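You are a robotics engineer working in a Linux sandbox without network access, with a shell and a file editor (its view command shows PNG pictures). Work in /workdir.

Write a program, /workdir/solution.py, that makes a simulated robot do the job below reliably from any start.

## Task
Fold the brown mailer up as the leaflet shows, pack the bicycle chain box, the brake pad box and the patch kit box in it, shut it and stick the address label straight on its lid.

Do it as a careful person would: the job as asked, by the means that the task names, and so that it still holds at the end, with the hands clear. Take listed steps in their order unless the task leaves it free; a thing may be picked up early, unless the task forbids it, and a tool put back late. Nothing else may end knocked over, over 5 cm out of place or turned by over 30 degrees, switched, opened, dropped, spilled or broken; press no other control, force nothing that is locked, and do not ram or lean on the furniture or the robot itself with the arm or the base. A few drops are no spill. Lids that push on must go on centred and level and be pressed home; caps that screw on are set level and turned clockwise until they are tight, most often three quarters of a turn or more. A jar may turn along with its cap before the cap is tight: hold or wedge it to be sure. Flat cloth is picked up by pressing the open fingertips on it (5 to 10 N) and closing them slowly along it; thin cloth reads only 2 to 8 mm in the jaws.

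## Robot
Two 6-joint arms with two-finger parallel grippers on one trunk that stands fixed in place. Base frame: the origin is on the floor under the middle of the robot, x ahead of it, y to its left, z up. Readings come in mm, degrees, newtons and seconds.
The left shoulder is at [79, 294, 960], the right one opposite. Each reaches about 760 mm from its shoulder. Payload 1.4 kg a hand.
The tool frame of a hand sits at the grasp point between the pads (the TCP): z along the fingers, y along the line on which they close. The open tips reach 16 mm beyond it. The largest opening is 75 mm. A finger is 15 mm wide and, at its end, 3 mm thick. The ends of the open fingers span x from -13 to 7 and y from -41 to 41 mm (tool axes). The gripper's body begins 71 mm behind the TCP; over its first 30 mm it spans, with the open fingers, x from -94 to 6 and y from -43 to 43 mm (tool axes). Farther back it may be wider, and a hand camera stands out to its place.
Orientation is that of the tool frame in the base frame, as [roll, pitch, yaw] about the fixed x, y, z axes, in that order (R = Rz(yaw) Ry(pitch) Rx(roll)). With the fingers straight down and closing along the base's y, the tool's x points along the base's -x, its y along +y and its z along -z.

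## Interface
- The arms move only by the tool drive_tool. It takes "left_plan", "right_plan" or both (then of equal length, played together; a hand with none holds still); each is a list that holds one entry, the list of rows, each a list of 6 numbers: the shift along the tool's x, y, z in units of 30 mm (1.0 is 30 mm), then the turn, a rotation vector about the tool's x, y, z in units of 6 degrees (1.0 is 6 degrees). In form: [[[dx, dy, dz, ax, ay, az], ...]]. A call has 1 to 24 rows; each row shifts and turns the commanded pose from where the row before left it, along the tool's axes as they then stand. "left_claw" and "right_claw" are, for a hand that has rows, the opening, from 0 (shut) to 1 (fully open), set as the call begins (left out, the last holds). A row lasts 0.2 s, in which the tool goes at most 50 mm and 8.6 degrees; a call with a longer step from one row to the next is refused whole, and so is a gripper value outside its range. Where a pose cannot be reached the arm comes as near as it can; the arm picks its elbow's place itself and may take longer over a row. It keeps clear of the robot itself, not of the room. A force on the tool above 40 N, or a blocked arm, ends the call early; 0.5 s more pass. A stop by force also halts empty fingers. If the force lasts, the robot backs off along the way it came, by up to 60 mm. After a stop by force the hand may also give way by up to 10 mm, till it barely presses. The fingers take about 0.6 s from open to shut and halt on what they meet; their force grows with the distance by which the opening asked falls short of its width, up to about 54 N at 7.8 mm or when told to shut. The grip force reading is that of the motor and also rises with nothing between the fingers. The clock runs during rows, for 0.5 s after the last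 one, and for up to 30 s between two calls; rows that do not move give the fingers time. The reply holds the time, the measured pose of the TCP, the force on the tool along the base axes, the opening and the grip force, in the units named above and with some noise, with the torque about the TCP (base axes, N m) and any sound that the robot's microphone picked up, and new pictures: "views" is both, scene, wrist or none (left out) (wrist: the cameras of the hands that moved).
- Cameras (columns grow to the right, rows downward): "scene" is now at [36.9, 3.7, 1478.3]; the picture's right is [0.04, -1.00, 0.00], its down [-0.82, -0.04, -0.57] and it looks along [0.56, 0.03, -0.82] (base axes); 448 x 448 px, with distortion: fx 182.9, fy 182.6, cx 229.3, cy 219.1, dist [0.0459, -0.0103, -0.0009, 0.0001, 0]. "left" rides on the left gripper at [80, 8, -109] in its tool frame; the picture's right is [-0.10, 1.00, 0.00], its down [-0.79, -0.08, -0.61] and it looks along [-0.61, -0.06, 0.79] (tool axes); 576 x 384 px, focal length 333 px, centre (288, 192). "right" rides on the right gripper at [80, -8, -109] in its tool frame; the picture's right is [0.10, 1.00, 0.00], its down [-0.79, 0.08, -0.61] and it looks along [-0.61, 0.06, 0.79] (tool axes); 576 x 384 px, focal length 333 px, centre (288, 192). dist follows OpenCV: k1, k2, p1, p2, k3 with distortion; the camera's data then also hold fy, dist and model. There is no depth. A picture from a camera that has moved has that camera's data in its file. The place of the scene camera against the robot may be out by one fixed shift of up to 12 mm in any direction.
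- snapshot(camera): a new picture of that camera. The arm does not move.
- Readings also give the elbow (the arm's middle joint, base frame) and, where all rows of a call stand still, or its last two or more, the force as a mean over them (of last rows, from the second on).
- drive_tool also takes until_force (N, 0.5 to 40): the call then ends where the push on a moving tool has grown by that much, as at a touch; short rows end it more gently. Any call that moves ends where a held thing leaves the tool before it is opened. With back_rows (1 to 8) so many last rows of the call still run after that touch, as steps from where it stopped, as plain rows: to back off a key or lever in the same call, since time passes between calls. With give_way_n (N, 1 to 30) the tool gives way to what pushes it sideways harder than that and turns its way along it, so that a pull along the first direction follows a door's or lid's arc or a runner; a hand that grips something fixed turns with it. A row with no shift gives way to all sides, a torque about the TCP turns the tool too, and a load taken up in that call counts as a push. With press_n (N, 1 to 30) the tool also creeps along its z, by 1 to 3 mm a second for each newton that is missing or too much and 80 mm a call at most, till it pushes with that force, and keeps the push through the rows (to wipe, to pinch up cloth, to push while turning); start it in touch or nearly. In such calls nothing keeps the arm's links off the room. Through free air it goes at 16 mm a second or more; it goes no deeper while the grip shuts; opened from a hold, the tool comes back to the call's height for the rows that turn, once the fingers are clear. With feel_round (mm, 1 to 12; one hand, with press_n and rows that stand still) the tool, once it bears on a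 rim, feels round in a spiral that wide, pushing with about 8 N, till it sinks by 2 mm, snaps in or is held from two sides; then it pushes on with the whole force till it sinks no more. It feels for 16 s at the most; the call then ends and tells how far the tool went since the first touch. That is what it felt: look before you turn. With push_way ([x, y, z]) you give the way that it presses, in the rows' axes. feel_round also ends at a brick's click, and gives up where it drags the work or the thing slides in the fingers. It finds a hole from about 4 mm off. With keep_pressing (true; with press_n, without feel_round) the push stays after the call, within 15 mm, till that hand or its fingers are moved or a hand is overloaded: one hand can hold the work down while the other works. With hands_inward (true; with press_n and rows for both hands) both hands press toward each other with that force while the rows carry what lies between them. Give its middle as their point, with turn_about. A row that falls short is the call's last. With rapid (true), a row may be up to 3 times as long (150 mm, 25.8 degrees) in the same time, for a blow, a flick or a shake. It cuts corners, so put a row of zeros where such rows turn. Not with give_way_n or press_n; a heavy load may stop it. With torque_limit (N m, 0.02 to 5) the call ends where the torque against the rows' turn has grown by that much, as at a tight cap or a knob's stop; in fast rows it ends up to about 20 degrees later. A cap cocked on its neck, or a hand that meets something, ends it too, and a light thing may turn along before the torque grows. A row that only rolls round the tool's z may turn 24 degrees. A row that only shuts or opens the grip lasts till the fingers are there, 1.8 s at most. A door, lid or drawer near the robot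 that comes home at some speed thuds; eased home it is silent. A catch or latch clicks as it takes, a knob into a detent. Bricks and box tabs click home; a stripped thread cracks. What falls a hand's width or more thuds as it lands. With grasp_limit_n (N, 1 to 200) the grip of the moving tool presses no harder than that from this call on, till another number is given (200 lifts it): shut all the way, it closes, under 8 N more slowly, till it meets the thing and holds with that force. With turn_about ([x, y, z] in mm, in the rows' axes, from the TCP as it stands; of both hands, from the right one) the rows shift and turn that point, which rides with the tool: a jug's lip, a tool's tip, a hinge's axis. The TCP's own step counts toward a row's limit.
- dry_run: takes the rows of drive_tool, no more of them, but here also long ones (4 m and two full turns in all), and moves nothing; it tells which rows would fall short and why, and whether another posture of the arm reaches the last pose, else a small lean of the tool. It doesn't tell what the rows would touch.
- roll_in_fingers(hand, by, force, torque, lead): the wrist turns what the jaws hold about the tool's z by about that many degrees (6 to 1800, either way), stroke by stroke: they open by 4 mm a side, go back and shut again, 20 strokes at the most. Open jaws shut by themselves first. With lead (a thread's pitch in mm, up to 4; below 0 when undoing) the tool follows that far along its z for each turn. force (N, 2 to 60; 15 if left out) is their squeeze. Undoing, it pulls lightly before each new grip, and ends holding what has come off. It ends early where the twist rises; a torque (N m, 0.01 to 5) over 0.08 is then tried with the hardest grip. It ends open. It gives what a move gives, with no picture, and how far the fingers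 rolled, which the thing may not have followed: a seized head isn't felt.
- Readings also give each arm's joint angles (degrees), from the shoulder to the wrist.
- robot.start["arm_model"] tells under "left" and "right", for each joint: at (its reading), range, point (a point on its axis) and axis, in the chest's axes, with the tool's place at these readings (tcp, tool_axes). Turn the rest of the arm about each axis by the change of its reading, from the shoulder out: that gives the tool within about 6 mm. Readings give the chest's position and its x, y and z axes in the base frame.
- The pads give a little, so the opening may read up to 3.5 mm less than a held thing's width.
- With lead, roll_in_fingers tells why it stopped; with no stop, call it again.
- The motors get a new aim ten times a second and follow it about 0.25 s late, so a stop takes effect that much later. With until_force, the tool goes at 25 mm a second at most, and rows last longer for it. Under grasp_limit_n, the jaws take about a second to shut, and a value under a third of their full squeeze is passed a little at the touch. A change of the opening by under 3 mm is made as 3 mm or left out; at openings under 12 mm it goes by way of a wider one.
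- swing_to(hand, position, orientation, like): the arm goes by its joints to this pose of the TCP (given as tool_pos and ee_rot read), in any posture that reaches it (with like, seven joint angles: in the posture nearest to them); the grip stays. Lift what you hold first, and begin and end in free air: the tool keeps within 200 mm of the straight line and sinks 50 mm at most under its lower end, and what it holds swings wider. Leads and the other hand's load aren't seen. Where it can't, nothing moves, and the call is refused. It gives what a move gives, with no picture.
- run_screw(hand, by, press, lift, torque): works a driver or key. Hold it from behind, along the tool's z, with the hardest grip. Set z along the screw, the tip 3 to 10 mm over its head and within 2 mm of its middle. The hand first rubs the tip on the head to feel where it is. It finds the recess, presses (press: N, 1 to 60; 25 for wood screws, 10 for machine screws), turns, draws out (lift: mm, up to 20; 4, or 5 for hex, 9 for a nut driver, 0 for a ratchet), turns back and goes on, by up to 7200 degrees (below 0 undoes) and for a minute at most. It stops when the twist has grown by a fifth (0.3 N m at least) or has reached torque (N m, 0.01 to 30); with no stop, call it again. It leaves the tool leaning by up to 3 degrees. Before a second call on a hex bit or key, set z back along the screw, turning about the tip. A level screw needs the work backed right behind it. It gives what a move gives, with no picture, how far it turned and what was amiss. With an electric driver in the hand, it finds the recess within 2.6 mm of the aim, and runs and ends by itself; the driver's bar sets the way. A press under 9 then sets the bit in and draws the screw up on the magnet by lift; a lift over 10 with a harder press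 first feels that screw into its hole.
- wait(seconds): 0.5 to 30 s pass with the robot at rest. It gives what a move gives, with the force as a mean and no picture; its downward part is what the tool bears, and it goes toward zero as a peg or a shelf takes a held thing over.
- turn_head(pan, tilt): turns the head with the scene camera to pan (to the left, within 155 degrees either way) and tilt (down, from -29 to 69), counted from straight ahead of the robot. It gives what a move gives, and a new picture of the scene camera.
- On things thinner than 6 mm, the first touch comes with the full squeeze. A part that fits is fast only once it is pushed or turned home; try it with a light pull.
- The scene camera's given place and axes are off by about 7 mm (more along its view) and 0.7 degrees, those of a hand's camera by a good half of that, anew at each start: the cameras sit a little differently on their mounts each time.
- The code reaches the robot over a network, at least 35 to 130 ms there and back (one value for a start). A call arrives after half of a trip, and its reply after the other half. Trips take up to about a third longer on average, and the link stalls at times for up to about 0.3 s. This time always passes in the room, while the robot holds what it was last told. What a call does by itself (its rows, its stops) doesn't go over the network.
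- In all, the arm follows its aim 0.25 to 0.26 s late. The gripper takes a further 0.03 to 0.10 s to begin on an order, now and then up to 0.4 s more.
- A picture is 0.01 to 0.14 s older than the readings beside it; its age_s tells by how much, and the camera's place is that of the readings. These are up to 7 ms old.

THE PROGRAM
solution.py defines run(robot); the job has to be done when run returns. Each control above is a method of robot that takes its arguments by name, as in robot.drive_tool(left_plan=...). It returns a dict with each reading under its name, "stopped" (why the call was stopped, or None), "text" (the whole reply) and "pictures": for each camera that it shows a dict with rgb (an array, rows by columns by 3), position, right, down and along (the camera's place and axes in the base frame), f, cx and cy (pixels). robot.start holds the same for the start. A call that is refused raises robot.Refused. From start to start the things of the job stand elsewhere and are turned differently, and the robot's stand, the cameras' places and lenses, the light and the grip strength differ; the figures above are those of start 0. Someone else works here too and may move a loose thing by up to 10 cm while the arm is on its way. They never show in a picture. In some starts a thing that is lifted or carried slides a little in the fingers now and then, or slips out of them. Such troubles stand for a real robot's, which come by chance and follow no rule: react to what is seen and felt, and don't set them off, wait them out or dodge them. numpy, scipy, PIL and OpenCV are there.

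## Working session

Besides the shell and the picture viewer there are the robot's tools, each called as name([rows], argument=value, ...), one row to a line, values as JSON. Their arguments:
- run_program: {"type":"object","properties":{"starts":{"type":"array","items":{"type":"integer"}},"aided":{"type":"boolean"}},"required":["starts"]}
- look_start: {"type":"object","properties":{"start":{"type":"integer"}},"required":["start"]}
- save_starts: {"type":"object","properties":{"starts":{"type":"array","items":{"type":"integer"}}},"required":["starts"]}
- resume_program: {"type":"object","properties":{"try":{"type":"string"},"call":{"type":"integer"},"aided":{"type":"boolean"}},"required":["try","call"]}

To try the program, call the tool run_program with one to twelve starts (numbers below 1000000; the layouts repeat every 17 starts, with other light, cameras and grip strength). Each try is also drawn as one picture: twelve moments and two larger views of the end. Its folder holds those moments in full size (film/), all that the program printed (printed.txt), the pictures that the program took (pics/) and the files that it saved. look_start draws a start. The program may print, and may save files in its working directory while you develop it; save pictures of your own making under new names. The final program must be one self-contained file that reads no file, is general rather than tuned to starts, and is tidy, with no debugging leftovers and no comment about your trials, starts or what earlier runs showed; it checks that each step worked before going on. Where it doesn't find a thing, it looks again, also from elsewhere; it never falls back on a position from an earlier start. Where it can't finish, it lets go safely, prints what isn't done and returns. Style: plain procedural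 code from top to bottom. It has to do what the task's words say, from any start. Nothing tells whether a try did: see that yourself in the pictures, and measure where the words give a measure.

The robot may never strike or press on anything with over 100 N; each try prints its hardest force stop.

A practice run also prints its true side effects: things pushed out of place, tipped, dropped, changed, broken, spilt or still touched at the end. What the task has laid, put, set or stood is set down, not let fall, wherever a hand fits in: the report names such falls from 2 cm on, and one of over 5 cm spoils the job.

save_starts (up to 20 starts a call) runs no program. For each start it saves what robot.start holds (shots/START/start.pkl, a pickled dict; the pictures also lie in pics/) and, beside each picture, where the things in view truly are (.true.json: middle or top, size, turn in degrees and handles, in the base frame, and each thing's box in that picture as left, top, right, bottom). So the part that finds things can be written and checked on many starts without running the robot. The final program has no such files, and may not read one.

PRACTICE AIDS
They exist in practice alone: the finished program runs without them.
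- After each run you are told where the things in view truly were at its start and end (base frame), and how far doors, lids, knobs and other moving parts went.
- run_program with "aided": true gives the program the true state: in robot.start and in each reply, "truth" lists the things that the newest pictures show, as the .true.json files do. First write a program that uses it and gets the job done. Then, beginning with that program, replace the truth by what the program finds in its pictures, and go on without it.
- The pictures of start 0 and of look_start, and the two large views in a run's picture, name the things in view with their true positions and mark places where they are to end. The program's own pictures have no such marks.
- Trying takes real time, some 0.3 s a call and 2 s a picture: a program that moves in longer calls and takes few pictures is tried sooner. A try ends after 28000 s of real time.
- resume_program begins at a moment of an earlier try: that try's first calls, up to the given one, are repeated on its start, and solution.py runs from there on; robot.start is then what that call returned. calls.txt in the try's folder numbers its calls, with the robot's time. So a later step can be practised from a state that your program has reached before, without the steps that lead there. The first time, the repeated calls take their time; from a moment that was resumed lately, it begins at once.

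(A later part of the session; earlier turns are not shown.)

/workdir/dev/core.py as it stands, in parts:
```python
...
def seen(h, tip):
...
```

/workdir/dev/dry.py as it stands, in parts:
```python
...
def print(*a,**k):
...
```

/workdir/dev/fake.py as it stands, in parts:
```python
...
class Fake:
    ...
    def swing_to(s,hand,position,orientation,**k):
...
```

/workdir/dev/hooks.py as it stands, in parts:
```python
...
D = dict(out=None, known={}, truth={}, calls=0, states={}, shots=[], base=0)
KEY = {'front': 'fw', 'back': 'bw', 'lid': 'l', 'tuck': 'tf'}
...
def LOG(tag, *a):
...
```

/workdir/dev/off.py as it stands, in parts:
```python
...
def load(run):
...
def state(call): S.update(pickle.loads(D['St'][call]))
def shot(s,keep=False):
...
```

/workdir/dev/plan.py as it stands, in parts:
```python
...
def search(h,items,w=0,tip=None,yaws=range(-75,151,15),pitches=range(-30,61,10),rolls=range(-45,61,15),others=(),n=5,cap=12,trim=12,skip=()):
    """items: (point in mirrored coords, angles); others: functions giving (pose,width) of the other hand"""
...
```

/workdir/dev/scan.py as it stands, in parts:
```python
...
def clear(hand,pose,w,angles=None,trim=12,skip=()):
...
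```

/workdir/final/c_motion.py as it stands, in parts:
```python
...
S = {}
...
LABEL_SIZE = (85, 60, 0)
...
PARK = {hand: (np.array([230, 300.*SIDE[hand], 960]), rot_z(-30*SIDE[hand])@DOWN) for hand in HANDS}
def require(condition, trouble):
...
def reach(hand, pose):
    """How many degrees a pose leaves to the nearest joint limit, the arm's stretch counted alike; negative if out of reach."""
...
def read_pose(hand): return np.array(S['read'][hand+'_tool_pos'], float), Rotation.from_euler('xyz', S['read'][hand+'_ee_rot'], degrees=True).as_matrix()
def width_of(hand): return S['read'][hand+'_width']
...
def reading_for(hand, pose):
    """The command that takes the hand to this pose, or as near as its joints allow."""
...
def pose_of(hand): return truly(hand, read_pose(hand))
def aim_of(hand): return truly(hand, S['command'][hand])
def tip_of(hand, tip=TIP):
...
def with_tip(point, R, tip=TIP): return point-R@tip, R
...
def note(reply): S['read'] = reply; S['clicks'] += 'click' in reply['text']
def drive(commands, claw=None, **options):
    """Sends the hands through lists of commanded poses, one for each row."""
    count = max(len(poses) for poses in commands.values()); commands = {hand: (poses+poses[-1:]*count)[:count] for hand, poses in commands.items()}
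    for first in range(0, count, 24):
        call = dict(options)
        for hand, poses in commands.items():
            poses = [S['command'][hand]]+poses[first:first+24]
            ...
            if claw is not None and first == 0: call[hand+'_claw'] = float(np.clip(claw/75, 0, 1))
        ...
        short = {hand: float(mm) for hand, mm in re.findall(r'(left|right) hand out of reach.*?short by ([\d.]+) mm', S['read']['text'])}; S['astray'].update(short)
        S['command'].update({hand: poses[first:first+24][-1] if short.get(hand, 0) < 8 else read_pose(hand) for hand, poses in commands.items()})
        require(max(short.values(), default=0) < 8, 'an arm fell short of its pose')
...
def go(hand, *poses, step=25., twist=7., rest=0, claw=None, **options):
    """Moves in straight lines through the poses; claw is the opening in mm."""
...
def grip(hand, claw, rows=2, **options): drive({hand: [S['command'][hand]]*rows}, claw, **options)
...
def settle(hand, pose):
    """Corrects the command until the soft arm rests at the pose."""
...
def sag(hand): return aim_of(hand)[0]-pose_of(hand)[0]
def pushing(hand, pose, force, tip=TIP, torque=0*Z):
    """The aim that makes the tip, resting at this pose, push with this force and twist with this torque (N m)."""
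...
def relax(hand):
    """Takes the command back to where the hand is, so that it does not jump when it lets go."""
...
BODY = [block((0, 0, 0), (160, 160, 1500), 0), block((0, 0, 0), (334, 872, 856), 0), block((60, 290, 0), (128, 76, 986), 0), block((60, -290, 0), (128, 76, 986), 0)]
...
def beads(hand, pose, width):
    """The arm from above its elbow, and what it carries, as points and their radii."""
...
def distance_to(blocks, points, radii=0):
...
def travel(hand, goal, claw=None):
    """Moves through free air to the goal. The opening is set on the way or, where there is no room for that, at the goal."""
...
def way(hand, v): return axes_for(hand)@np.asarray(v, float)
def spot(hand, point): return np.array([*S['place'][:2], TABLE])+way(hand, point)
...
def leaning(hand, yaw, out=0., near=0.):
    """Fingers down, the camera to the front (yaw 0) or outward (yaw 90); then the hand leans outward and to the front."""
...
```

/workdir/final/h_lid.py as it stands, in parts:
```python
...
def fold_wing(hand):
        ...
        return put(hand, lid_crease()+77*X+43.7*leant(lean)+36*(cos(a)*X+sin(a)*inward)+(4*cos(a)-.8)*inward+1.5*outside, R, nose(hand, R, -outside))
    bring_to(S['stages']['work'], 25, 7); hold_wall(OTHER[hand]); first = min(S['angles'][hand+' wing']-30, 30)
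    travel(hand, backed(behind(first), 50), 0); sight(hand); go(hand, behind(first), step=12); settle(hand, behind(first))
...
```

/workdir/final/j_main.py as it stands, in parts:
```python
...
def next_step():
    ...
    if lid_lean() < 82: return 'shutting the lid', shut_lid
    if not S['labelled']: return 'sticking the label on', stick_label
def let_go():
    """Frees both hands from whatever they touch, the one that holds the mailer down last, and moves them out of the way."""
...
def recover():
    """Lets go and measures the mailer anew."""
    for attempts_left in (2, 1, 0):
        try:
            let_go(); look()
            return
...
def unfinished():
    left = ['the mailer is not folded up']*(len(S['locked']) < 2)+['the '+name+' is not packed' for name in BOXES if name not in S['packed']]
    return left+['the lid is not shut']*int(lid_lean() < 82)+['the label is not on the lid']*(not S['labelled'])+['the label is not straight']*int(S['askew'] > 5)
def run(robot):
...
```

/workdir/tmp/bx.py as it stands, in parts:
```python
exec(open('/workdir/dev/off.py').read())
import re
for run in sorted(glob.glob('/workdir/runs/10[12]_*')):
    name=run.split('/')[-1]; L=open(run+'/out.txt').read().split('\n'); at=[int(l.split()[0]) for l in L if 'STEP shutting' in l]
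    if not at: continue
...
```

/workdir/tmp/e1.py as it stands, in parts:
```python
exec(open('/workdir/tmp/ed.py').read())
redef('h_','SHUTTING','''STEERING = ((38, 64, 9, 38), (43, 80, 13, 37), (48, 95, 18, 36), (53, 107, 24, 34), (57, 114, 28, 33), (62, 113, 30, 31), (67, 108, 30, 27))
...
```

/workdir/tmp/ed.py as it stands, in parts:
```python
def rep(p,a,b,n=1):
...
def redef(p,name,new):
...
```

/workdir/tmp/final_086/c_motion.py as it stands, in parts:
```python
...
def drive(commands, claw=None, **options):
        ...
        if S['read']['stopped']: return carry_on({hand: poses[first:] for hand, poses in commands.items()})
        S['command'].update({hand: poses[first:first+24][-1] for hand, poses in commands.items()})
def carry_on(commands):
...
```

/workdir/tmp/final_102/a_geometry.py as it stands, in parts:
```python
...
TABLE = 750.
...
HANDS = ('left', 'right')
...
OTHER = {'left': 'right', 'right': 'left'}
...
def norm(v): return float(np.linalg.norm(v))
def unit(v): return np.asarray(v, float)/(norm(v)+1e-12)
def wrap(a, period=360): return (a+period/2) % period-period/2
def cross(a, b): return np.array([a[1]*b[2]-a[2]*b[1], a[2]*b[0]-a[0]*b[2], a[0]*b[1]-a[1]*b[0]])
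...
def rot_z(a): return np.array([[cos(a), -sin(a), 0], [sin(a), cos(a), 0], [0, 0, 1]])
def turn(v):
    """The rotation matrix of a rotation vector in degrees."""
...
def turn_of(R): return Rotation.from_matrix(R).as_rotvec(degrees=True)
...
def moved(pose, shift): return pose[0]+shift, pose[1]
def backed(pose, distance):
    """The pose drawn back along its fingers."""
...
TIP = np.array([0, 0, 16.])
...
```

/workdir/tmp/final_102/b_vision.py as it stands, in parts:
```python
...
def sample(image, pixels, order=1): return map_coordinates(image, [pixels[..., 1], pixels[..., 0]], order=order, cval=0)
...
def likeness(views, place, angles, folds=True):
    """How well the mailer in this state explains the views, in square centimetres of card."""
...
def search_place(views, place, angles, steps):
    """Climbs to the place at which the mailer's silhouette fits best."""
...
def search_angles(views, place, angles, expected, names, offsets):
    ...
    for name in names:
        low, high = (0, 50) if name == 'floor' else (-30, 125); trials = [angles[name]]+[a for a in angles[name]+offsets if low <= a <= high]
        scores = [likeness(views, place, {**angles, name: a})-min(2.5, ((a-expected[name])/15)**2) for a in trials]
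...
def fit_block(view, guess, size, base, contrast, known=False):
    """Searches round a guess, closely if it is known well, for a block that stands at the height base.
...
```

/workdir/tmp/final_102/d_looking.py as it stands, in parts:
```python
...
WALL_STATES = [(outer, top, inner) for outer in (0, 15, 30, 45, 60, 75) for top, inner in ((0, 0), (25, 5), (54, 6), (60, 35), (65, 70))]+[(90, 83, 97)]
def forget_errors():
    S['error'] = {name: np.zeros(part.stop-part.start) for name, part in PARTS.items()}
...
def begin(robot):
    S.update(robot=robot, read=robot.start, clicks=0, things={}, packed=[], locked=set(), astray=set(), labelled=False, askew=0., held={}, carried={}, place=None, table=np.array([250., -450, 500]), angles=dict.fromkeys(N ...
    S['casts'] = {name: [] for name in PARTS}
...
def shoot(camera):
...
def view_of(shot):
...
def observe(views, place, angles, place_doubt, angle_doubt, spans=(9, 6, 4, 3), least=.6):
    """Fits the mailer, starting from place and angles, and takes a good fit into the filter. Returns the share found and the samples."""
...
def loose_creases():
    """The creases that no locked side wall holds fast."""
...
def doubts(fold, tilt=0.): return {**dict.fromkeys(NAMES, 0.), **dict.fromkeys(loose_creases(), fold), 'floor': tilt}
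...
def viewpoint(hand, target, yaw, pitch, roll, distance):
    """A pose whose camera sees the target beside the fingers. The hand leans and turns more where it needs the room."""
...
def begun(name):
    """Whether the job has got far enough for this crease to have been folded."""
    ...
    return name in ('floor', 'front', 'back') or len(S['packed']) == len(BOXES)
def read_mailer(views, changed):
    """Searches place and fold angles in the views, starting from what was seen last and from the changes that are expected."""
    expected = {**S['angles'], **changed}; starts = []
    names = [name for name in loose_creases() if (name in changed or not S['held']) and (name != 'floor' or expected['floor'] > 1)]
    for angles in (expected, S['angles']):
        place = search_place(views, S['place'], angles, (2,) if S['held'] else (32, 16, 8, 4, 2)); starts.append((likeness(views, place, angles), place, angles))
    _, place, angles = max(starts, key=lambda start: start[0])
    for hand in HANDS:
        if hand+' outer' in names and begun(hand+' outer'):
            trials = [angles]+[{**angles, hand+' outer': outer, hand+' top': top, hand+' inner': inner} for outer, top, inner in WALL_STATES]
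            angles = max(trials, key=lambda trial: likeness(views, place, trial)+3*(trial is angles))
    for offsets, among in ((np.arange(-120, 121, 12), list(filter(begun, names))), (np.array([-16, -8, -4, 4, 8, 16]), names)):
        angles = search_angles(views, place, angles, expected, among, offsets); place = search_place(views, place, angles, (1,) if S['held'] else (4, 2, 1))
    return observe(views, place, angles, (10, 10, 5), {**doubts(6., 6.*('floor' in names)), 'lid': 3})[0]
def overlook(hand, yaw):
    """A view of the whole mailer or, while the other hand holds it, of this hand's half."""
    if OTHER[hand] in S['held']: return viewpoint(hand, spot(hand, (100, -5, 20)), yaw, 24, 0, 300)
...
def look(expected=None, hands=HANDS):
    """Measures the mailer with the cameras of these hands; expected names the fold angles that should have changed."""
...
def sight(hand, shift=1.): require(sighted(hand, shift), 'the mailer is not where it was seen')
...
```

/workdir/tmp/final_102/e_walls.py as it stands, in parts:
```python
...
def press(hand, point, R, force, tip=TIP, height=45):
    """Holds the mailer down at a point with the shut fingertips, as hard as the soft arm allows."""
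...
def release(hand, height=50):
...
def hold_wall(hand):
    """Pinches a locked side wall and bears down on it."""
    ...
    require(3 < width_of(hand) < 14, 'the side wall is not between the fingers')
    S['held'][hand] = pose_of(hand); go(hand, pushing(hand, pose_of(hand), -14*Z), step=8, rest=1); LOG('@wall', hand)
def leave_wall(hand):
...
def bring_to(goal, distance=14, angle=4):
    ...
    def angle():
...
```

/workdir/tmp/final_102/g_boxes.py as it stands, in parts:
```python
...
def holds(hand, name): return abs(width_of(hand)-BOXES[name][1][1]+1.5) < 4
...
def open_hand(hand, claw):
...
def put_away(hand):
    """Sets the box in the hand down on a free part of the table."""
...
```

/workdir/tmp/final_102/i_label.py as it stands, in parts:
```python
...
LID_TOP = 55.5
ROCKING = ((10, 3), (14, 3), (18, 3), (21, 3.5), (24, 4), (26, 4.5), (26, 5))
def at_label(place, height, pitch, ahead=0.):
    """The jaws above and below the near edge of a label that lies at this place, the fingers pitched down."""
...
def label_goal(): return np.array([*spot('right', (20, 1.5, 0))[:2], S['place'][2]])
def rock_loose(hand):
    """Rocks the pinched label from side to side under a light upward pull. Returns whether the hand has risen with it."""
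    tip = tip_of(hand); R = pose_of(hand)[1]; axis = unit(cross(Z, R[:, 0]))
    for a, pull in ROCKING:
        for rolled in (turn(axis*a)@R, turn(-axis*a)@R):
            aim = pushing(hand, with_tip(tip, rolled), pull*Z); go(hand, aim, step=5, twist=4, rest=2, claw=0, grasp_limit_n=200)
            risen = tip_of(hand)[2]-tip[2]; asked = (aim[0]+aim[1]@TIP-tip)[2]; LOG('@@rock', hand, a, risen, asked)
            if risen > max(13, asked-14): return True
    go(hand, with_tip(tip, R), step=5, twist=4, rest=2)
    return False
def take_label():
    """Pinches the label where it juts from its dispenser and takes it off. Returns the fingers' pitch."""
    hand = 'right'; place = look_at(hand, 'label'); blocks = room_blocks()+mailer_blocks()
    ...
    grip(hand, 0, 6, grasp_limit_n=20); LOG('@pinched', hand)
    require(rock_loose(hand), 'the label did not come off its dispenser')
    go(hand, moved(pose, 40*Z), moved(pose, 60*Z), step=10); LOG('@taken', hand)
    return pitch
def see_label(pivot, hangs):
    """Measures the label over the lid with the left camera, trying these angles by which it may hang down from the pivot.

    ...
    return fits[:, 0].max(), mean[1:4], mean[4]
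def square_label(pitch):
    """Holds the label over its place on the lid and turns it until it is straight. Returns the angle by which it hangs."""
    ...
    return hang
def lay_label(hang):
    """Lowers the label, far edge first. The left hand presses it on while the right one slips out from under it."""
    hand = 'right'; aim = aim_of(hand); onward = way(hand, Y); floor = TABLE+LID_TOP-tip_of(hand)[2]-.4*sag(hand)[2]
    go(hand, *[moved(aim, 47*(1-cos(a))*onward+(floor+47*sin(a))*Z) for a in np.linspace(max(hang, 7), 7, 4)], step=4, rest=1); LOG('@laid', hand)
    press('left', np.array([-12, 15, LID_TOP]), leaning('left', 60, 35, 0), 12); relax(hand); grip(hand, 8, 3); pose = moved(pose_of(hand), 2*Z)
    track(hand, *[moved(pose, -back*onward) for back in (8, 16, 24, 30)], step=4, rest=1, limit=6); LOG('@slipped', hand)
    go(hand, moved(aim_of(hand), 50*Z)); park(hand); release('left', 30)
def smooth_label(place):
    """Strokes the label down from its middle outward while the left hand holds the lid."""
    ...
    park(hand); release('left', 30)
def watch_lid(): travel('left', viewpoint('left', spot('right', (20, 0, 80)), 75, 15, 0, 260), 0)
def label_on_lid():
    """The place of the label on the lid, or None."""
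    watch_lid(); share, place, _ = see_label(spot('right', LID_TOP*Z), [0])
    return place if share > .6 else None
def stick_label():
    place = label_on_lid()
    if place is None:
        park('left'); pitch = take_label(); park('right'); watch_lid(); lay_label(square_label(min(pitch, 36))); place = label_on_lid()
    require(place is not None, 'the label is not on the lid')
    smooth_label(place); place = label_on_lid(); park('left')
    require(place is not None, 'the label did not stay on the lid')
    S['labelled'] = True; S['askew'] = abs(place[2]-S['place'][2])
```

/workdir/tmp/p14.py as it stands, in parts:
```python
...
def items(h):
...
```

```bash
cd /workdir && cat > tmp/e2.py <<'EOF'
exec(open('/workdir/tmp/ed.py').read())
redef('i_','ROCKING','ROCKING = ((10, 3, 0), (14, 3, 0), (18, 3, 0), (21, 3.5, 0), (24, 4, 1), (26, 4.5, 2), (26, 5, 3), (26, 5.5, 4), (26, 6, 5.5))')
redef('i_','rock_loose','''def rock_loose(hand):
    """Rocks the pinched label from side to side under a light pull, up and back. Returns whether the hand has come away with it."""
    tip = tip_of(hand); R = pose_of(hand)[1]; ahead = unit(cross(Z, R[:, 0]))
    for a, up, back in ROCKING:
        for rolled in (turn(ahead*a)@R, turn(-ahead*a)@R):
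            aim = pushing(hand, with_tip(tip, rolled), up*Z-back*ahead); go(hand, aim, step=5, twist=4, rest=2, claw=0, grasp_limit_n=200)
            asked = aim[0]+aim[1]@TIP-tip; come = (tip_of(hand)-tip)@unit(asked); LOG('@@rock', hand, a, come, norm(asked))
            if come > max(13, .55*norm(asked)): return True
    go(hand, with_tip(tip, R), step=5, twist=4, rest=2)
    return False''')
rep('i_','takes it off. Returns the fingers\' pitch."""','takes it off."""')
rep('i_',"""    require(rock_loose(hand), 'the label did not come off its dispenser')
    go(hand, moved(pose, 40*Z), moved(pose, 60*Z), step=10); LOG('@taken', hand)
    return pitch
""","""    if rock_loose(hand): S['label'] = 'in the hand'; go(hand, moved(ready, 45*Z), moved(ready, 65*Z), step=10); LOG('@taken', hand)
    else: grip(hand, 36, 3); go(hand, ready, step=10)
    park(hand)
""")
redef('i_','see_label','''def watch_lid(yaw=95): travel('left', viewpoint('left', spot('right', (20, 0, 80)), yaw, 15, 0, 260), 75)
def fit_label(pivot, hangs):
    """Measures the label over the lid with the left camera, trying these angles by which it may hang down from the pivot.

    Returns the share of its outline found, the place that it would have if it were level, and the angle."""
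    sight('left'); view = view_of(shoot('left')); fits = []
    def contrast(inner, outer): return ((sample(view['shade'], inner)-sample(view['shade'], outer))/.3+(sample(view['brown'], outer)-sample(view['brown'], inner))/.2).clip(-1, 1)
    for hang in hangs:
        T = turn(way('right', X)*hang); level = dict(view, R=T@view['R'], eye=pivot+T@(view['eye']-pivot))
        place, share = fit_block(level, label_goal(), LABEL_SIZE, pivot[2], contrast); place[2] = S['place'][2]+wrap(place[2]-S['place'][2], 180); fits.append((share, *place, hang))
    fits = np.array(fits); weights = np.exp((fits[:, 0]-fits[:, 0].max())/.02); mean = weights@fits/weights.sum(); LOG('label', fits[:, 0].max(), mean[1:4]-label_goal(), mean[4])
    return fits[:, 0].max(), mean[1:4], mean[4]
def see_label(pivot, hangs, otherwise):
    """The label's place and the angle by which it hangs. If it is not seen from any side, it counts as being otherwise."""
    for yaw in (95, 108, 82):
        share, place, hang = fit_label(pivot, hangs)
        if share > .58: return place, hang
        watch_lid(yaw)
    where = S['label']; S['label'] = otherwise; require(False, 'the label is not '+where)''')
rep('i_',"""    for yaw in (95, 108, 82):
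        share""","""    for yaw in (110, 80, 95):
        share""")
redef('i_','square_label','''def square_label():
    """Holds the label over its place on the lid and turns it until it is straight. Returns the angle by which it hangs."""
    hand = 'right'; pose = at_label(label_goal(), TABLE+LID_TOP+38, 28); watch_lid(); travel(hand, moved(pose, 20*Z), 0)
    for _ in range(5):
        go(hand, moved(pose, sag(hand)), step=10, rest=1); settle(hand, pose); seen, hang = see_label(tip_of(hand), np.arange(-20, 46, 5), 'on its dispenser'); goal = label_goal()
        if abs(goal[2]-seen[2]) < 1 and norm((goal-seen)[:2]) < 3: break
        p, R = pose_of(hand); T = rot_z(goal[2]-seen[2]); pose = (goal*[1, 1, 0]+T@(p-seen*[1, 1, 0]), T@R)
    require(abs(goal[2]-seen[2]) < 3 and norm((goal-seen)[:2]) < 9, 'the label could not be held straight')
    return hang''')
rep('i_','def lay_label(hang):','def lay_label():')
rep('i_',"hand = 'right'; aim = aim_of(hand); onward","hand = 'right'; hang = square_label(); aim = aim_of(hand); onward")
rep('i_',"12); relax(hand); grip(hand, 8, 3);","12); S['label'] = 'on the lid'; relax(hand); grip(hand, 8, 3);")
redef('i_','smooth_label','''def label_on_lid():
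    watch_lid()
    return see_label(spot('right', LID_TOP*Z), [0], 'in the hand')[0]
def smooth_label():
    """Strokes the label down, line by line from its middle outward, while the left hand holds the lid."""
    hand = 'right'; R = leaning(hand, 0, 30, 0); place = label_on_lid(); middle = np.array([place[0], place[1], TABLE+LID_TOP])
    def on_label(x, y, z=0.): return with_tip(middle+rot_z(place[2])@[x+3, y, z], R)
    def stroking(x, y, pull): return pushing(hand, on_label(x, y), rot_z(place[2])@[pull, 0, -5])
    press('left', np.array([55, 0, LID_TOP]), leaning('left', 0, 35, 0), 14); travel(hand, on_label(-39, 0, 30), 0); go(hand, on_label(-39, 0, 14)); settle(hand, on_label(-39, 0, 14)); offset = sag(hand)
    for y in (0, -12, 12, -24, 24):
        go(hand, moved(on_label(-39, y, 12), offset), step=20, rest=1)
        go(hand, moved(on_label(-39, y), offset), stroking(-39, y, 0), stroking(-39, y, 2), stroking(39, y, 2), stroking(39, y, 1), on_label(39, y), moved(on_label(39, y, 12), offset), step=8); LOG('@@smoothed', hand)
    park(hand); release('left', 30); S['askew'] = abs(label_on_lid()[2]-S['place'][2]); S['label'] = 'stuck on'; park('left')''')
s=open('/workdir/final/i_label.py').read(); i=s.index("def watch_lid(): travel"); open('/workdir/final/i_label.py','w').write(s[:i])
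rep('j_',"    if not S['labelled']: return 'sticking the label on', stick_label\n","""    return {'on its dispenser': ('taking the label', take_label), 'in the hand': ('laying the label on', lay_label), 'on the lid': ('smoothing the label', smooth_label)}.get(S['label'])
""")
rep('j_',"(not S['labelled'])","(S['label'] != 'stuck on')")
rep('j_',"'the label is not on the lid'","'the label is not stuck on'")
rep('d_',"labelled=False","label='on its dispenser'")
# holder against the body
rep('e_',"""    S['held'][hand] = pose_of(hand); go(hand, pushing(hand, pose_of(hand), -14*Z), step=8, rest=1); LOG('@wall', hand)""","""    pose = S['held'][hand] = pose_of(hand); force = 14
    while force > 8 and distance_to(BODY, *beads(hand, reading_for(hand, pushing(hand, pose, -force*Z)), 8)) < 2: force -= 1
    go(hand, pushing(hand, pose, -force*Z), step=8, rest=1); LOG('@wall', hand, force)""")
rep('h_',"bring_to(S['stages']['work'], 25, 7); hold_wall(OTHER[hand])","bring_to(S['stages']['work'], 18, 7); hold_wall(OTHER[hand])")
# short rows
rep('c_',"poses[first:first+24][-1] if short.get(hand, 0) < 8 else read_pose(hand) for hand","poses[first:first+24][-1] for hand")
redef('c_','park','''def set_command(hand, pose):
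    """Gives the robot a command outright, for when its own may have strayed from the one that the program knows."""
    p, R = pose; LOG('resync', hand, sag(hand))
    note(S['robot'].swing_to(hand=hand, position=p.tolist(), orientation=Rotation.from_matrix(R).as_euler('xyz', degrees=True).tolist(), like=S['read'][hand+'_joint angles']))
    S['command'][hand] = pose; S['astray'].discard(hand)
def park(*hands):
    """Moves the hands out of the way."""
    for hand in hands:
        if norm(aim_of(hand)[0]-PARK[hand][0]) > 8: travel(hand, PARK[hand])
        if hand in S['astray'] or norm(sag(hand)) > 14 or norm(turn_of(pose_of(hand)[1].T@aim_of(hand)[1])) > 4: set_command(hand, S['command'][hand])''')
redef('j_','let_go','''def let_go(hands=HANDS):
    """Frees both hands from whatever they touch, the one that holds the mailer down last, and moves them out of the way."""
    for hand in sorted(hands, key=lambda hand: hand in S['held']):
        if hand in S['astray']:
            with suppress(S['robot'].Refused): set_command(hand, read_pose(hand))
        if norm(pose_of(hand)[0]-PARK[hand][0]) > 30 and tip_of(hand)[2] < TABLE+200:
            if hand in S['carried'] and holds(hand, S['carried'][hand]): put_away(hand)
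            open_hand(hand, min(75, width_of(hand)+14*(width_of(hand) > 1))); away = backed(aim_of(hand), 50)
            if reach(hand, away) > 0: go(hand, away, step=12)
        S['load'][hand] = np.zeros((0, 3)); S['carried'].pop(hand, None)
    S['held'].clear(); park(*hands)''')
rep('j_',"for attempts_left in (2, 1, 0):\n        try:\n            let_go(); look()","for attempts_left in (3, 2, 1, 0):\n        try:\n            let_go(HANDS[::1 if attempts_left % 2 else -1]); look()")
rep('a_',"import re\n","import re\nfrom contextlib import suppress\n")
EOF
python3 tmp/e2.py && cat final/i_label.py | sed -n 18,50p | cut -c1-200; grep -h "out of reach" runs/102_start325/printed.txt runs/102_start307/calls.txt runs/102_start325/calls.txt | head -3 | cut -c1-500; python3 - <<'EOF'
import pickle
St=pickle.load(open('/workdir/runs/102_start307/states.pkl','rb')); print(pickle.loads(St[1048])['read']['text'][:600])
St=pickle.load(open('/workdir/runs/102_start325/states.pkl','rb')); print(pickle.loads(St[746])['read']['text'][:600])
EOF
```

```text
    return False
def take_label():
    """Pinches the label where it juts from its dispenser and takes it off."""
    hand = 'right'; place = look_at(hand, 'label'); blocks = room_blocks()+mailer_blocks()
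    def room(pitch): return min(min(reach(hand, pose), distance_to(blocks, *beads(hand, pose, 34))/2) for pose in (at_label(place, LABEL_HEIGHT, pitch, ahead) for ahead in (0, -35)))
    pitch = max((28, 34, 40, 46, 52), key=lambda pitch: min(room(pitch), 6)); ready = at_label(place, LABEL_HEIGHT, pitch, -35); pose = at_label(place, LABEL_HEIGHT, pitch); LOG('pitch', pitch, room(p
    travel(hand, moved(ready, 25*Z), 36); go(hand, ready); settle(hand, ready); LOG('@ready', hand); go(hand, moved(pose, sag(hand)), step=10, rest=1); settle(hand, pose)
    grip(hand, 0, 6, grasp_limit_n=20); LOG('@pinched', hand)
    if rock_loose(hand): S['label'] = 'in the hand'; go(hand, moved(ready, 45*Z), moved(ready, 65*Z), step=10); LOG('@taken', hand)
    else: grip(hand, 36, 3); go(hand, ready, step=10)
    park(hand)
def watch_lid(yaw=95): travel('left', viewpoint('left', spot('right', (20, 0, 80)), yaw, 15, 0, 260), 75)
def fit_label(pivot, hangs):
    """Measures the label over the lid with the left camera, trying these angles by which it may hang down from the pivot.

    Returns the share of its outline found, the place that it would have if it were level, and the angle."""
    sight('left'); view = view_of(shoot('left')); fits = []
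    def contrast(inner, outer): return ((sample(view['shade'], inner)-sample(view['shade'], outer))/.3+(sample(view['brown'], outer)-sample(view['brown'], inner))/.2).clip(-1, 1)
    for hang in hangs:
        T = turn(way('right', X)*hang); level = dict(view, R=T@view['R'], eye=pivot+T@(view['eye']-pivot))
        place, share = fit_block(level, label_goal(), LABEL_SIZE, pivot[2], contrast); place[2] = S['place'][2]+wrap(place[2]-S['place'][2], 180); fits.append((share, *place, hang))
    fits = np.array(fits); weights = np.exp((fits[:, 0]-fits[:, 0].max())/.02); mean = weights@fits/weights.sum(); LOG('label', fits[:, 0].max(), mean[1:4]-label_goal(), mean[4])
    return fits[:, 0].max(), mean[1:4], mean[4]
def see_label(pivot, hangs, otherwise):
    """The label's place and the angle by which it hangs. If it is not seen from any side, it counts as being otherwise."""
    for yaw in (110, 80, 95):
        share, place, hang = fit_label(pivot, hangs)
        if share > .58: return place, hang
        watch_lid(yaw)
    where = S['label']; S['label'] = otherwise; require(False, 'the label is not '+where)
def square_label():
    """Holds the label over its place on the lid and turns it until it is straight. Returns the angle by which it hangs."""
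    hand = 'right'; pose = at_label(label_goal(), TABLE+LID_TOP+38, 28); watch_lid(); travel(hand, moved(pose, 20*Z), 0)
time: 1592.7
left_tool_pos: [235.4, 306.8, 968.3]
left_ee_rot: [-179.4, -0.9, 150.2]
left_wrist_force: [1.6, 1.0, 1.0]
left_ft_torque: [-0.01, 0.07, -0.04]
left_width: 0.0
left_gripper_force: 42.4
left_joint angles: [3.9, -11.6, 0.0, 117.9, 74.9, 89.9, -25.8]
left_elbow: [27.1, 302.1, 1219.0]
left hand out of reach, approached as far as the arm can: row 16 (row 16: the arm would meet the other arm; short by 11.0 mm and 0.0 degrees)
right_tool_pos: [311.5, 97.9, 879.0]
right_ee_rot: [-127.3, 2.3, -114.6]
right_wrist_force: [-0.4, 0.1, -0.4]
right_ft_torque: [0.01, -0.02, 0.02]
right_width: 0.0

time: 1287.7
left_tool_pos: [369.6, 137.0, 806.7]
left_ee_rot: [-176.8, 43.1, 177.0]
left_wrist_force: [1.1, -1.9, 10.8]
left_ft_torque: [0.22, -0.23, 0.13]
left_width: 9.0
left_gripper_force: 27.9
left_joint angles: [33.1, 12.4, 0.0, 145.2, -17.8, 107.1, 22.6]
left_elbow: [124.1, 258.1, 1218.1]
left hand out of reach, approached as far as the arm can: row 11 (row 11: the arm would meet the robot's body; short by 9.0 mm and 2.0 degrees)
right_tool_pos: [235.3, -293.8, 963.0]
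right_ee_rot: [-179.2, 3.0, -150.6]
right_wrist_force: [0.6, -0.1, 0.2]
right_ft_torque: [0.01, 0.03, 0.0]
right_width: 
```

```bash
cd /workdir && python3 - <<'EOF'
import pickle,re
St=pickle.load(open('/workdir/runs/102_start307/states.pkl','rb'))
for c in range(1040,1059):
    if c in St:
        s=pickle.loads(St[c]); r=s['read']; print(c,r['left_tool_pos'],r['right_tool_pos'],s['command']['left'][0].round(),s['command']['right'][0].round(),re.findall(r'(\w+) hand out of.*(row \d+)',r['text']))
EOF
```

```text
1040 [379.7, 117.5, 938.1] [352.4, 82.4, 851.8] [383. 115. 945.] [355.  86. 860.] []
1041 [379.7, 117.5, 938.1] [352.4, 82.4, 851.8] [383. 115. 945.] [355.  86. 860.] []
1042 [377.2, 119.2, 932.7] [351.5, 83.3, 851.6] [380. 117. 938.] [355.  86. 860.] []
1043 [377.2, 119.2, 932.6] [351.6, 83.3, 851.6] [380. 117. 938.] [355.  86. 860.] []
1044 [374.5, 127.8, 978.1] [351.6, 83.3, 851.7] [377. 129. 987.] [355.  86. 860.] []
1045 [374.5, 127.7, 978.0] [349.1, 81.1, 851.1] [377. 129. 987.] [352.  83. 852.] []
1046 [374.5, 127.7, 978.0] [349.1, 81.0, 851.1] [377. 129. 987.] [352.  83. 852.] []
1047 [374.5, 127.7, 978.1] [311.3, 97.5, 878.2] [377. 129. 987.] [314.  99. 880.] []
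1048 [235.4, 306.8, 968.3] [311.5, 97.9, 879.0] [235. 307. 968.] [314.  99. 880.] [('left', 'row 16')]
1049 [235.2, 307.1, 968.3] [310.0, 97.0, 877.2] [235. 307. 968.] [312.  98. 879.] []
1050 [235.2, 307.1, 968.3] [310.0, 96.6, 876.7] [235. 307. 968.] [312.  98. 879.] []
1051 [236.9, 305.9, 963.8] [310.0, 96.5, 876.4] [237. 306. 964.] [312.  98. 879.] [('left', 'row 12')]
1052 [236.1, 307.0, 963.2] [309.2, 100.5, 870.5] [237. 306. 964.] [310.  97. 876.] []
1053 [236.2, 307.0, 963.2] [309.6, 100.7, 870.6] [237. 306. 964.] [310.  97. 876.] []
1054 [236.9, 305.3, 964.0] [309.6, 100.7, 870.5] [237. 305. 964.] [310.  97. 876.] [('left', 'row 12')]
1055 [236.9, 305.4, 964.0] [309.6, 100.7, 870.5] [237. 305. 964.] [310. 101. 871.] [('right', 'row 1')]
1056 [236.9, 305.5, 963.9] [309.5, 100.7, 870.5] [237. 305. 964.] [310. 101. 871.] []
1057 [239.0, 304.1, 965.7] [309.5, 100.8, 870.7] [239. 304. 966.] [310. 101. 871.] [('left', 'row 12')]
```

```bash
cd /workdir && cat > tmp/s19.py <<'EOF'
exec(open('/workdir/dev/off.py').read())
import os
out=[]
for run in sorted(glob.glob('/workdir/runs/10[12]_start*')):
    run=os.path.basename(run); Sh=load(run); L=open('/workdir/runs/%s/out.txt'%run).read().split('\n'); last=0; gauge=None
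    for l in L:
        if not re.match(r'\d+ look \d',l): continue
        c=int(l.split()[0]); ss=[s for s in Sh if last<s['call']<=c and s['by'][-3:-1]==['look','shoot'] or last<s['call']<=c and 'look' in s['by'][-3:] and 'shoot' in s['by']][-2:]; last=c
        if len(ss)<2: continue
        shots=[shot(s) for s in ss]; state(max(k for k in D['St'] if k<=ss[0]['call']-4)); before=dict(S['angles']); state(ss[1]['call']-1); exp=dict(S['angles']); S['angles']=before
        by=ss[0]['by']; T={t['name']:t for s in ss for t in s['truth']}; m=T['brown mailer']; true=np.array([*m['centre'][:2],m['yaw']]); g=gauge
        gauge=np.array([float(x) for x in re.search(r'err \[(.*?)\]',l)[1].split()])
        if S['held'] or len(S['packed'])==3:
            ch={k:v for k,v in exp.items() if abs(v-before[k])>1e-6}
            if 'shut_lid' in by: ch={'lid':90,'tuck':90}
            for s in shots: s['rgb']=cv2.imencode('.webp',s['rgb'],[cv2.IMWRITE_WEBP_QUALITY,101])[1]
            out.append((run,c,by,shots,pickle.dumps(dict(S)),ch,true,g,ss[-1]['known']))
pickle.dump(out,open('/workdir/tmp/looks.pkl','wb')); print(len(out)); import collections; print(collections.Counter(o[2][-3] if o[2][-3]!='look' else o[2][-4] for o in out), out[0][2])
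EOF
python3 tmp/s19.py
```

```text
Traceback (most recent call last):
  File "/workdir/tmp/s19.py", line 11, in <module>
    by=ss[0]['by']; T={t['name']:t for s in ss for t in s['truth']}; m=T['brown mailer']; true=np.array([*m['centre'][:2],m['yaw']]); g=gauge
                                                                       ~^^^^^^^^^^^^^^^^
KeyError: 'brown mailer'
```

```bash
cd /workdir && sed -i "s/; m=T\['brown mailer'\];/\n        if 'brown mailer' not in T: continue\n        m=T['brown mailer'];/; s/^        m=T\['brown mailer'\]; /        m=T['brown mailer']; /" tmp/s19.py && python3 tmp/s19.py
```

```text
235
Counter({'fold_wing': 49, 'crease_side': 45, 'tip_up': 30, 'shut_lid': 27, 'carry': 22, 'pack': 21, 'recover': 21, 'bend_tuck': 20}) ['raise_walls', 'tip_up', 'look', 'shoot']
```

```bash
cd /workdir && cp final/d_looking.py tmp/d_old.py && cat > tmp/e3.py <<'EOF'
exec(open('/workdir/tmp/ed.py').read())
redef('d_','read_mailer','''def read_mailer(views, changed):
    """Searches place and fold angles in the views, starting from what was seen last and from the changes that are expected."""
    expected = {**S['angles'], **changed}; guesses = [expected, S['angles']]; loose = not S['held']
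    names = [name for name in loose_creases() if (name in changed or loose) and (name != 'floor' or expected['floor'] > 1)]
    if 'lid' in names and min(expected[hand+' wing'] for hand in HANDS) > 60: guesses += [{**expected, 'lid': lid, 'tuck': tuck} for lid, tuck in LID_STATES]
    starts = [(search_place(views, S['place'], angles, (32, 16, 8, 4, 2) if loose else ()), angles) for angles in guesses]
    place, angles = max(starts, key=lambda start: likeness(views, *start))
    for hand in HANDS:
        if hand+' outer' in names and begun(hand+' outer'):
            trials = [angles]+[{**angles, hand+' outer': outer, hand+' top': top, hand+' inner': inner} for outer, top, inner in WALL_STATES]
            angles = max(trials, key=lambda trial: likeness(views, place, trial)+3*(trial is angles))
    for offsets, among in ((np.arange(-120, 121, 12), list(filter(begun, names))), (np.array([-16, -8, -4, 4, 8, 16]), names)):
        angles = search_angles(views, place, angles, expected, among, offsets); place = search_place(views, place, angles, (4, 2, 1) if loose else ())
    doubt = {**doubts(6., 6.*('floor' in names)), 'lid': 3}
    if loose: return observe(views, place, angles, (10, 10, 5), doubt)[0]
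    return observe(views, place, angles, (4, 4, 2), doubt, (13, 9, 6, 4, 3))[0]''')
rep('d_','def forget_errors','LID_STATES = [(0, 48), (20, 50), (38, 50), (42, 66), (52, 52), (52, 66), (66, 104), (78, 100), (90, 90)]\ndef forget_errors')
rep('b_',"low, high = (0, 50) if name == 'floor' else (-30, 125);","low, high = {'floor': (0, 50), 'lid': (-30, 92), 'outer': (0, 100)}.get(name.split()[-1], (-30, 125));")
EOF
python3 tmp/e3.py; cat > tmp/s20.py <<'EOF'
exec(open('/workdir/dev/off.py').read())
new=read_mailer; newsa=search_angles; import ast
for f,n in (('/workdir/tmp/final_102/d_looking.py','read_mailer'),('/workdir/tmp/final_102/b_vision.py','search_angles')):
    s=open(f).read(); exec(ast.get_source_segment(s,[x for x in ast.parse(s).body if getattr(x,'name','')==n][0]))
old=read_mailer; oldsa=search_angles
for run,c,by,shots,St,ch,true,g,known in pickle.load(open('/workdir/tmp/looks.pkl','rb'))[int(sys.argv[1])::2]:
    who=by[-3] if by[-3]!='look' else by[-4]
    if who not in sys.argv[2]: continue
    out=''
    for f,search_angles in ((old,oldsa),(new,newsa)):
        S.update(pickle.loads(St)); views=[view_of(dict(s,rgb=cv2.imdecode(s['rgb'],1))) for s in shots]; t=time.process_time(); share=f(views,ch); e=S['place']-true-g; e[2]=wrap(e[2])
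        out+=' | %.2f %s %s (%.0fs)'%(share,e.round().astype(int),' '.join('%s%+d'%(k,S['angles'][n]-known[k]) for n,k in KEY.items() if k in known and abs(S['angles'][n]-known[k])>7 and (n in ch or n in('lid','tuck') and S['packed'])),time.process_time()-t)
    print(who,run[2:3],run[-3:],c,out,flush=True)
EOF
for w in "crease_side,tip_up,shut_lid,recover"; do (python3 tmp/s20.py 0 $w > tmp/o1.txt & python3 tmp/s20.py 1 $w > tmp/o2.txt; wait); done; sort tmp/o1.txt tmp/o2.txt | sed -E 's/\[ +/[/g; s/ +/ /g; s/crease_side/cs/; s/\([0-9]s\)//g'
```

```text
cs 1 301 329 | 0.93 [-1 0 0] rwt-34  | 0.93 [-1 0 0] rwt-36 
cs 1 301 448 | 0.96 [-1 1 0] lwt-12 liw-22  | 0.95 [-1 1 0] lwt-9 liw-24 
cs 1 302 365 | 0.95 [-1 1 0] rwt-35  | 0.95 [-1 1 0] rwt-35 
cs 1 302 509 | 0.94 [-2 1 0] lwt-24 liw-10  | 0.94 [-2 1 0] lwt-22 liw-11 
cs 1 303 365 | 0.90 [-3 1 0] rwt-35  | 0.90 [-3 1 0] rwt-35 
cs 1 303 485 | 0.95 [-2 2 0] lwt-23 liw-14  | 0.95 [-2 2 0] lwt-25 liw-12 
cs 1 304 361 | 0.94 [-2 1 0] rwt-34 riw-7  | 0.95 [-2 1 0] rwt-30 riw-10 
cs 1 304 475 | 0.90 [-1 0 0] lwt-25 liw-12  | 0.92 [-1 0 0] lwt-25 liw-12 
cs 1 305 369 | 0.91 [-1 0 0] rwt-32 riw-9  | 0.91 [-1 0 0] rwt-36 
cs 1 305 543 | 0.95 [-2 1 0] lwt-15 liw-18  | 0.95 [-2 1 0] lwt-17 liw-16 
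cs 1 306 333 | 0.92 [-2 0 0] rwt-38  | 0.92 [-2 0 0] rwt-36 
cs 1 306 449 | 0.92 [-3 1 0] lwt-32  | 0.92 [-3 1 0] lwt-33 
cs 1 307 358 | 0.93 [-3 0 0] rwt-34  | 0.93 [-3 0 0] rwt-35 
cs 1 308 331 | 0.94 [-1 1 0] rwt-34  | 0.93 [-1 1 0] rwt-38 
cs 1 308 451 | 0.93 [-3 1 0] lwt-20  | 0.91 [-3 1 0] lwt-21 
cs 1 311 345 | 0.92 [-1 1 0] rwt-34  | 0.92 [-1 1 0] rwt-36 
cs 1 311 483 | 0.94 [-1 1 0] lwt-25 liw-11  | 0.93 [-1 1 0] lwt-25 liw-11 
cs 1 313 380 | 0.92 [-2 1 0] rwt-37  | 0.92 [-2 1 0] rwt-37 
cs 1 313 534 | 0.91 [-2 2 0] lwt-32  | 0.92 [-2 2 0] lwt-32 
cs 1 315 356 | 0.87 [-2 1 0] rwt-34 riw-7  | 0.88 [-1 1 0] rwt-33 riw-8 
cs 1 315 469 | 0.93 [-1 0 0] lwt-30  | 0.93 [-2 0 0] lwt-30 
cs 2 300 365 | 0.93 [-1 0 0] rwt-31  | 0.93 [-1 0 0] rwt-34 
cs 2 300 486 | 0.93 [-2 0 0] lwt-21 liw-14  | 0.93 [-2 0 0] lwt-21 liw-14 
cs 2 301 316 | 0.94 [-1 0 0] rwt-32  | 0.94 [-1 0 0] rwt-35 
cs 2 301 440 | 0.94 [-2 1 0] lwt-12 liw-22  | 0.94 [-2 1 0] lwt-15 liw-18 
cs 2 302 376 | 0.95 [-1 -1 0] rwt-31 riw-9  | 0.94 [-1 -1 0] rwt-32 riw-8 
cs 2 302 496 | 0.93 [-3 2 0] lwt-21 liw-13  | 0.94 [-3 2 0] lwt-15 liw-20 
cs 2 305 373 | 0.90 [-1 -1 0] rwt-31 riw-11  | 0.90 [-1 -1 0] rwt-31 riw-11 
cs 2 305 492 | 0.96 [-2 1 0] lwt-16 liw-18  | 0.95 [-2 1 0] lwt-17 liw-16 
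cs 2 307 394 | 0.91 [-2 0 0] rwt-33  | 0.91 [-2 0 0] rwt-33 
cs 2 307 511 | 0.95 [-3 1 0] lwt-19  | 0.94 [-3 1 0] lwt-21 
cs 2 309 345 | 0.89 [-2 0 0] rwt-31  | 0.89 [-2 0 0] rwt-33 
cs 2 309 518 | 0.93 [-3 0 1] lwt-21 liw-10  | 0.95 [-3 0 1] lwt-14 liw-16 
cs 2 310 329 | 0.96 [-2 0 0] rwt-37  | 0.96 [-2 0 0] rwt-37 
cs 2 310 451 | 0.95 [-4 1 0] lwt-23 liw-15  | 0.94 [-3 1 0] lwt-23 liw-15 
cs 2 312 427 | 0.79 [-5 -9 1] rwt-23 riw-7  | 0.91 [-3 -2 0] rwt-35 riw-10 
cs 2 314 340 | 0.94 [-1 1 0] rwt-28 riw-14  | 0.94 [-1 1 0] rwt-28 riw-14 
cs 2 314 461 | 0.95 [-3 1 0] lwt-10 liw-23  | 0.95 [-3 1 0] lwt-10 liw-23 
cs 2 315 386 | 0.89 [-2 1 0] rwt-29 riw-12  | 0.89 [-2 1 0] rwt-29 riw-12 
cs 2 315 504 | 0.93 [-1 1 0] lwt-32  | 0.93 [-1 2 0] lwt-32 
cs 2 316 343 | 0.92 [-2 1 0] rwt-33  | 0.93 [-2 1 0] rwt-34 
cs 2 316 464 | 0.93 [-3 1 0]  | 0.92 [-2 1 0] 
cs 2 316 507 | 0.94 [0 -1 0] lwt-8 liw-25  | 0.92 [0 -1 0] lwt-10 liw-24 
cs 2 325 395 | 0.92 [-1 1 0] rwt-34  | 0.93 [-1 1 0] rwt-36 
cs 2 325 585 | 0.92 [-3 0 0] lwt-27  | 0.92 [-3 0 0] lwt-27 
recover 1 301 1100 | 0.87 [0 -1 0]  | 0.92 [1 -1 0] 
recover 1 315 1012 | 0.86 [1 -1 -1]  | 0.86 [1 -1 -1] 
recover 1 315 1027 | 0.88 [-1 1 0]  | 0.88 [-1 1 0] 
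recover 1 315 1042 | 0.88 [1 0 0]  | 0.88 [1 0 0] 
recover 1 315 878 | 0.97 [1 -1 0]  | 0.97 [1 -1 0] 
recover 1 315 997 | 0.85 [-1 2 0]  | 0.84 [-1 2 0] 
recover 2 302 893 | 0.93 [0 0 0] l+74 tf+13  | 0.97 [0 0 0] 
recover 2 302 957 | 0.06 [84 107 -112] l+131 tf+13  | 0.08 [84 107 -112] l+131 tf+13 
recover 2 305 1117 | 0.94 [0 0 0]  | 0.94 [0 0 0] 
recover 2 305 1129 | 0.94 [0 1 0]  | 0.94 [0 1 0] 
recover 2 305 698 | 0.97 [0 1 0]  | 0.97 [0 1 0] 
recover 2 309 1021 | 0.96 [0 0 0]  | 0.96 [0 0 0] 
recover 2 309 1079 | 0.96 [0 0 0]  | 0.96 [0 0 0] 
recover 2 309 1137 | 0.96 [0 0 0]  | 0.96 [0 0 0] 
recover 2 310 1042 | 0.96 [0 -1 0]  | 0.96 [0 -1 0] 
recover 2 314 905 | 0.95 [-1 0 0]  | 0.95 [-1 0 0] 
recover 2 314 917 | 0.97 [-1 1 1]  | 0.97 [-1 1 1] 
recover 2 316 918 | 0.75 [0 0 0] l-40 tf+24  | 0.92 [0 0 0] 
recover 2 316 930 | 0.75 [0 0 0] l-40 tf+25  | 0.75 [0 0 0] l-40 tf+25 
recover 2 316 942 | 0.77 [0 -1 1] l-39 tf+24  | 0.77 [0 -1 1] l-39 tf+24 
recover 2 316 954 | 0.72 [0 0 0] l-39 tf+24  | 0.72 [0 0 0] l-39 tf+24 
shut_lid 1 301 1059 | 0.93 [0 0 0]  | 0.94 [0 0 0] 
shut_lid 1 301 926 | 0.92 [-1 1 0]  | 0.95 [-1 0 0] 
shut_lid 1 301 990 | 0.95 [0 0 0]  | 0.95 [0 0 0] 
shut_lid 1 302 955 | 0.92 [1 0 0] l+14 tf-14  | 0.96 [0 0 0] 
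shut_lid 1 303 915 | 0.96 [0 0 0]  | 0.96 [0 0 0] 
shut_lid 1 304 901 | 0.96 [-1 1 1]  | 0.96 [-1 1 1] 
shut_lid 1 305 1002 | 0.96 [-1 1 -1] tf+9  | 0.96 [-1 1 -1] tf+11 
shut_lid 1 306 903 | 0.96 [0 0 0]  | 0.96 [0 0 0] 
shut_lid 1 308 921 | 0.96 [-1 0 1] tf+7  | 0.96 [-1 0 1] tf+7 
shut_lid 1 311 937 | 0.95 [-1 1 0]  | 0.95 [-1 1 0] 
shut_lid 1 313 988 | 0.96 [-1 1 0]  | 0.96 [-1 1 0] 
shut_lid 1 315 860 | 0.82 [-1 0 -1] tf-28  | 0.95 [0 0 0] 
shut_lid 2 300 1015 | 0.97 [0 0 0]  | 0.97 [0 0 0] 
shut_lid 2 300 1083 | 0.95 [-1 1 0]  | 0.95 [0 1 0] 
shut_lid 2 300 872 | 0.97 [0 0 0]  | 0.97 [0 0 0] 
shut_lid 2 300 946 | 0.95 [0 -1 0]  | 0.95 [0 -1 0] 
shut_lid 2 301 848 | 0.97 [-1 1 0]  | 0.96 [-1 1 0] 
shut_lid 2 301 919 | 0.96 [0 0 0]  | 0.96 [0 0 0] 
shut_lid 2 302 881 | 0.95 [0 0 0]  | 0.95 [0 0 0] 
shut_lid 2 305 1033 | 0.96 [1 1 0]  | 0.95 [0 0 0] 
shut_lid 2 305 1102 | 0.95 [-2 -1 0]  | 0.95 [-2 -1 0] 
shut_lid 2 307 991 | 0.96 [-1 1 0] tf+7  | 0.96 [-1 2 0] tf+8 
shut_lid 2 309 980 | 0.96 [0 1 -1]  | 0.96 [0 1 -1] 
shut_lid 2 310 964 | 0.97 [-1 1 0]  | 0.97 [-1 1 0] 
shut_lid 2 314 825 | 0.96 [-1 -2 0]  | 0.96 [-1 -2 0] 
shut_lid 2 314 893 | 0.96 [1 1 0]  | 0.96 [2 1 0] 
shut_lid 2 315 915 | 0.96 [-1 1 0]  | 0.96 [-1 1 0] 
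tip_up 1 301 112 | 0.94 [-1 -1 0]  | 0.92 [-2 -1 0] 
tip_up 1 302 151 | 0.92 [-2 -1 -1]  | 0.91 [-2 0 -1] 
tip_up 1 303 132 | 0.94 [-1 0 1]  | 0.94 [-1 0 1] 
tip_up 1 303 152 | 0.71 [0 1 0]  | 0.91 [-2 0 0] 
tip_up 1 304 146 | 0.94 [-2 1 0]  | 0.73 [-3 2 0] 
tip_up 1 305 158 | 0.92 [-1 -2 0]  | 0.78 [-3 0 0] 
tip_up 1 306 104 | 0.92 [-3 0 0]  | 0.92 [-4 0 0] 
tip_up 1 307 131 | 0.95 [-1 0 0]  | 0.95 [-1 0 0] 
tip_up 1 307 151 | 0.92 [-1 0 0]  | 0.91 [-2 1 0] 
tip_up 1 308 115 | 0.92 [-3 -1 0]  | 0.92 [-4 0 0] 
tip_up 1 311 131 | 0.92 [-1 -1 0]  | 0.81 [-2 0 0] 
tip_up 1 313 144 | 0.95 [0 -1 0]  | 0.95 [0 -1 0] 
tip_up 1 313 164 | 0.92 [-3 0 1]  | 0.92 [-3 1 1] 
tip_up 1 315 144 | 0.93 [-1 -1 0]  | 0.94 [-2 0 0] 
tip_up 2 300 128 | 0.93 [-1 -1 0]  | 0.93 [-2 0 0] 
tip_up 2 300 148 | 0.90 [-3 -1 0]  | 0.92 [-4 0 0] 
tip_up 2 301 112 | 0.94 [-1 -1 1]  | 0.94 [-2 -1 1] 
tip_up 2 302 149 | 0.91 [-3 0 0]  | 0.91 [-3 0 0] 
tip_up 2 305 144 | 0.90 [-1 -1 0]  | 0.56 [-18 15 -9] 
tip_up 2 307 149 | 0.94 [0 -1 0]  | 0.94 [-1 0 0] 
tip_up 2 307 169 | 0.93 [-2 1 -1]  | 0.72 [-3 1 0] 
tip_up 2 309 111 | 0.93 [-1 0 0]  | 0.93 [-2 0 0] 
tip_up 2 309 131 | 0.94 [-1 0 0]  | 0.95 [-2 0 0] 
tip_up 2 310 113 | 0.93 [-1 -1 0]  | 0.79 [-2 1 -1] 
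tip_up 2 312 196 | 0.95 [-1 -1 0]  | 0.95 [-1 0 0] 
tip_up 2 312 216 | 0.91 [-2 -1 0]  | 0.91 [-3 -1 0] 
tip_up 2 314 124 | 0.93 [-1 -1 0]  | 0.92 [-2 0 0] 
tip_up 2 315 171 | 0.93 [-3 -2 0]  | 0.93 [-3 -1 0] 
tip_up 2 316 129 | 0.94 [-2 -2 0]  | 0.94 [-2 -2 0] 
tip_up 2 325 180 | 0.91 [-2 -1 1]  | 0.76 [-4 1 0] 
```

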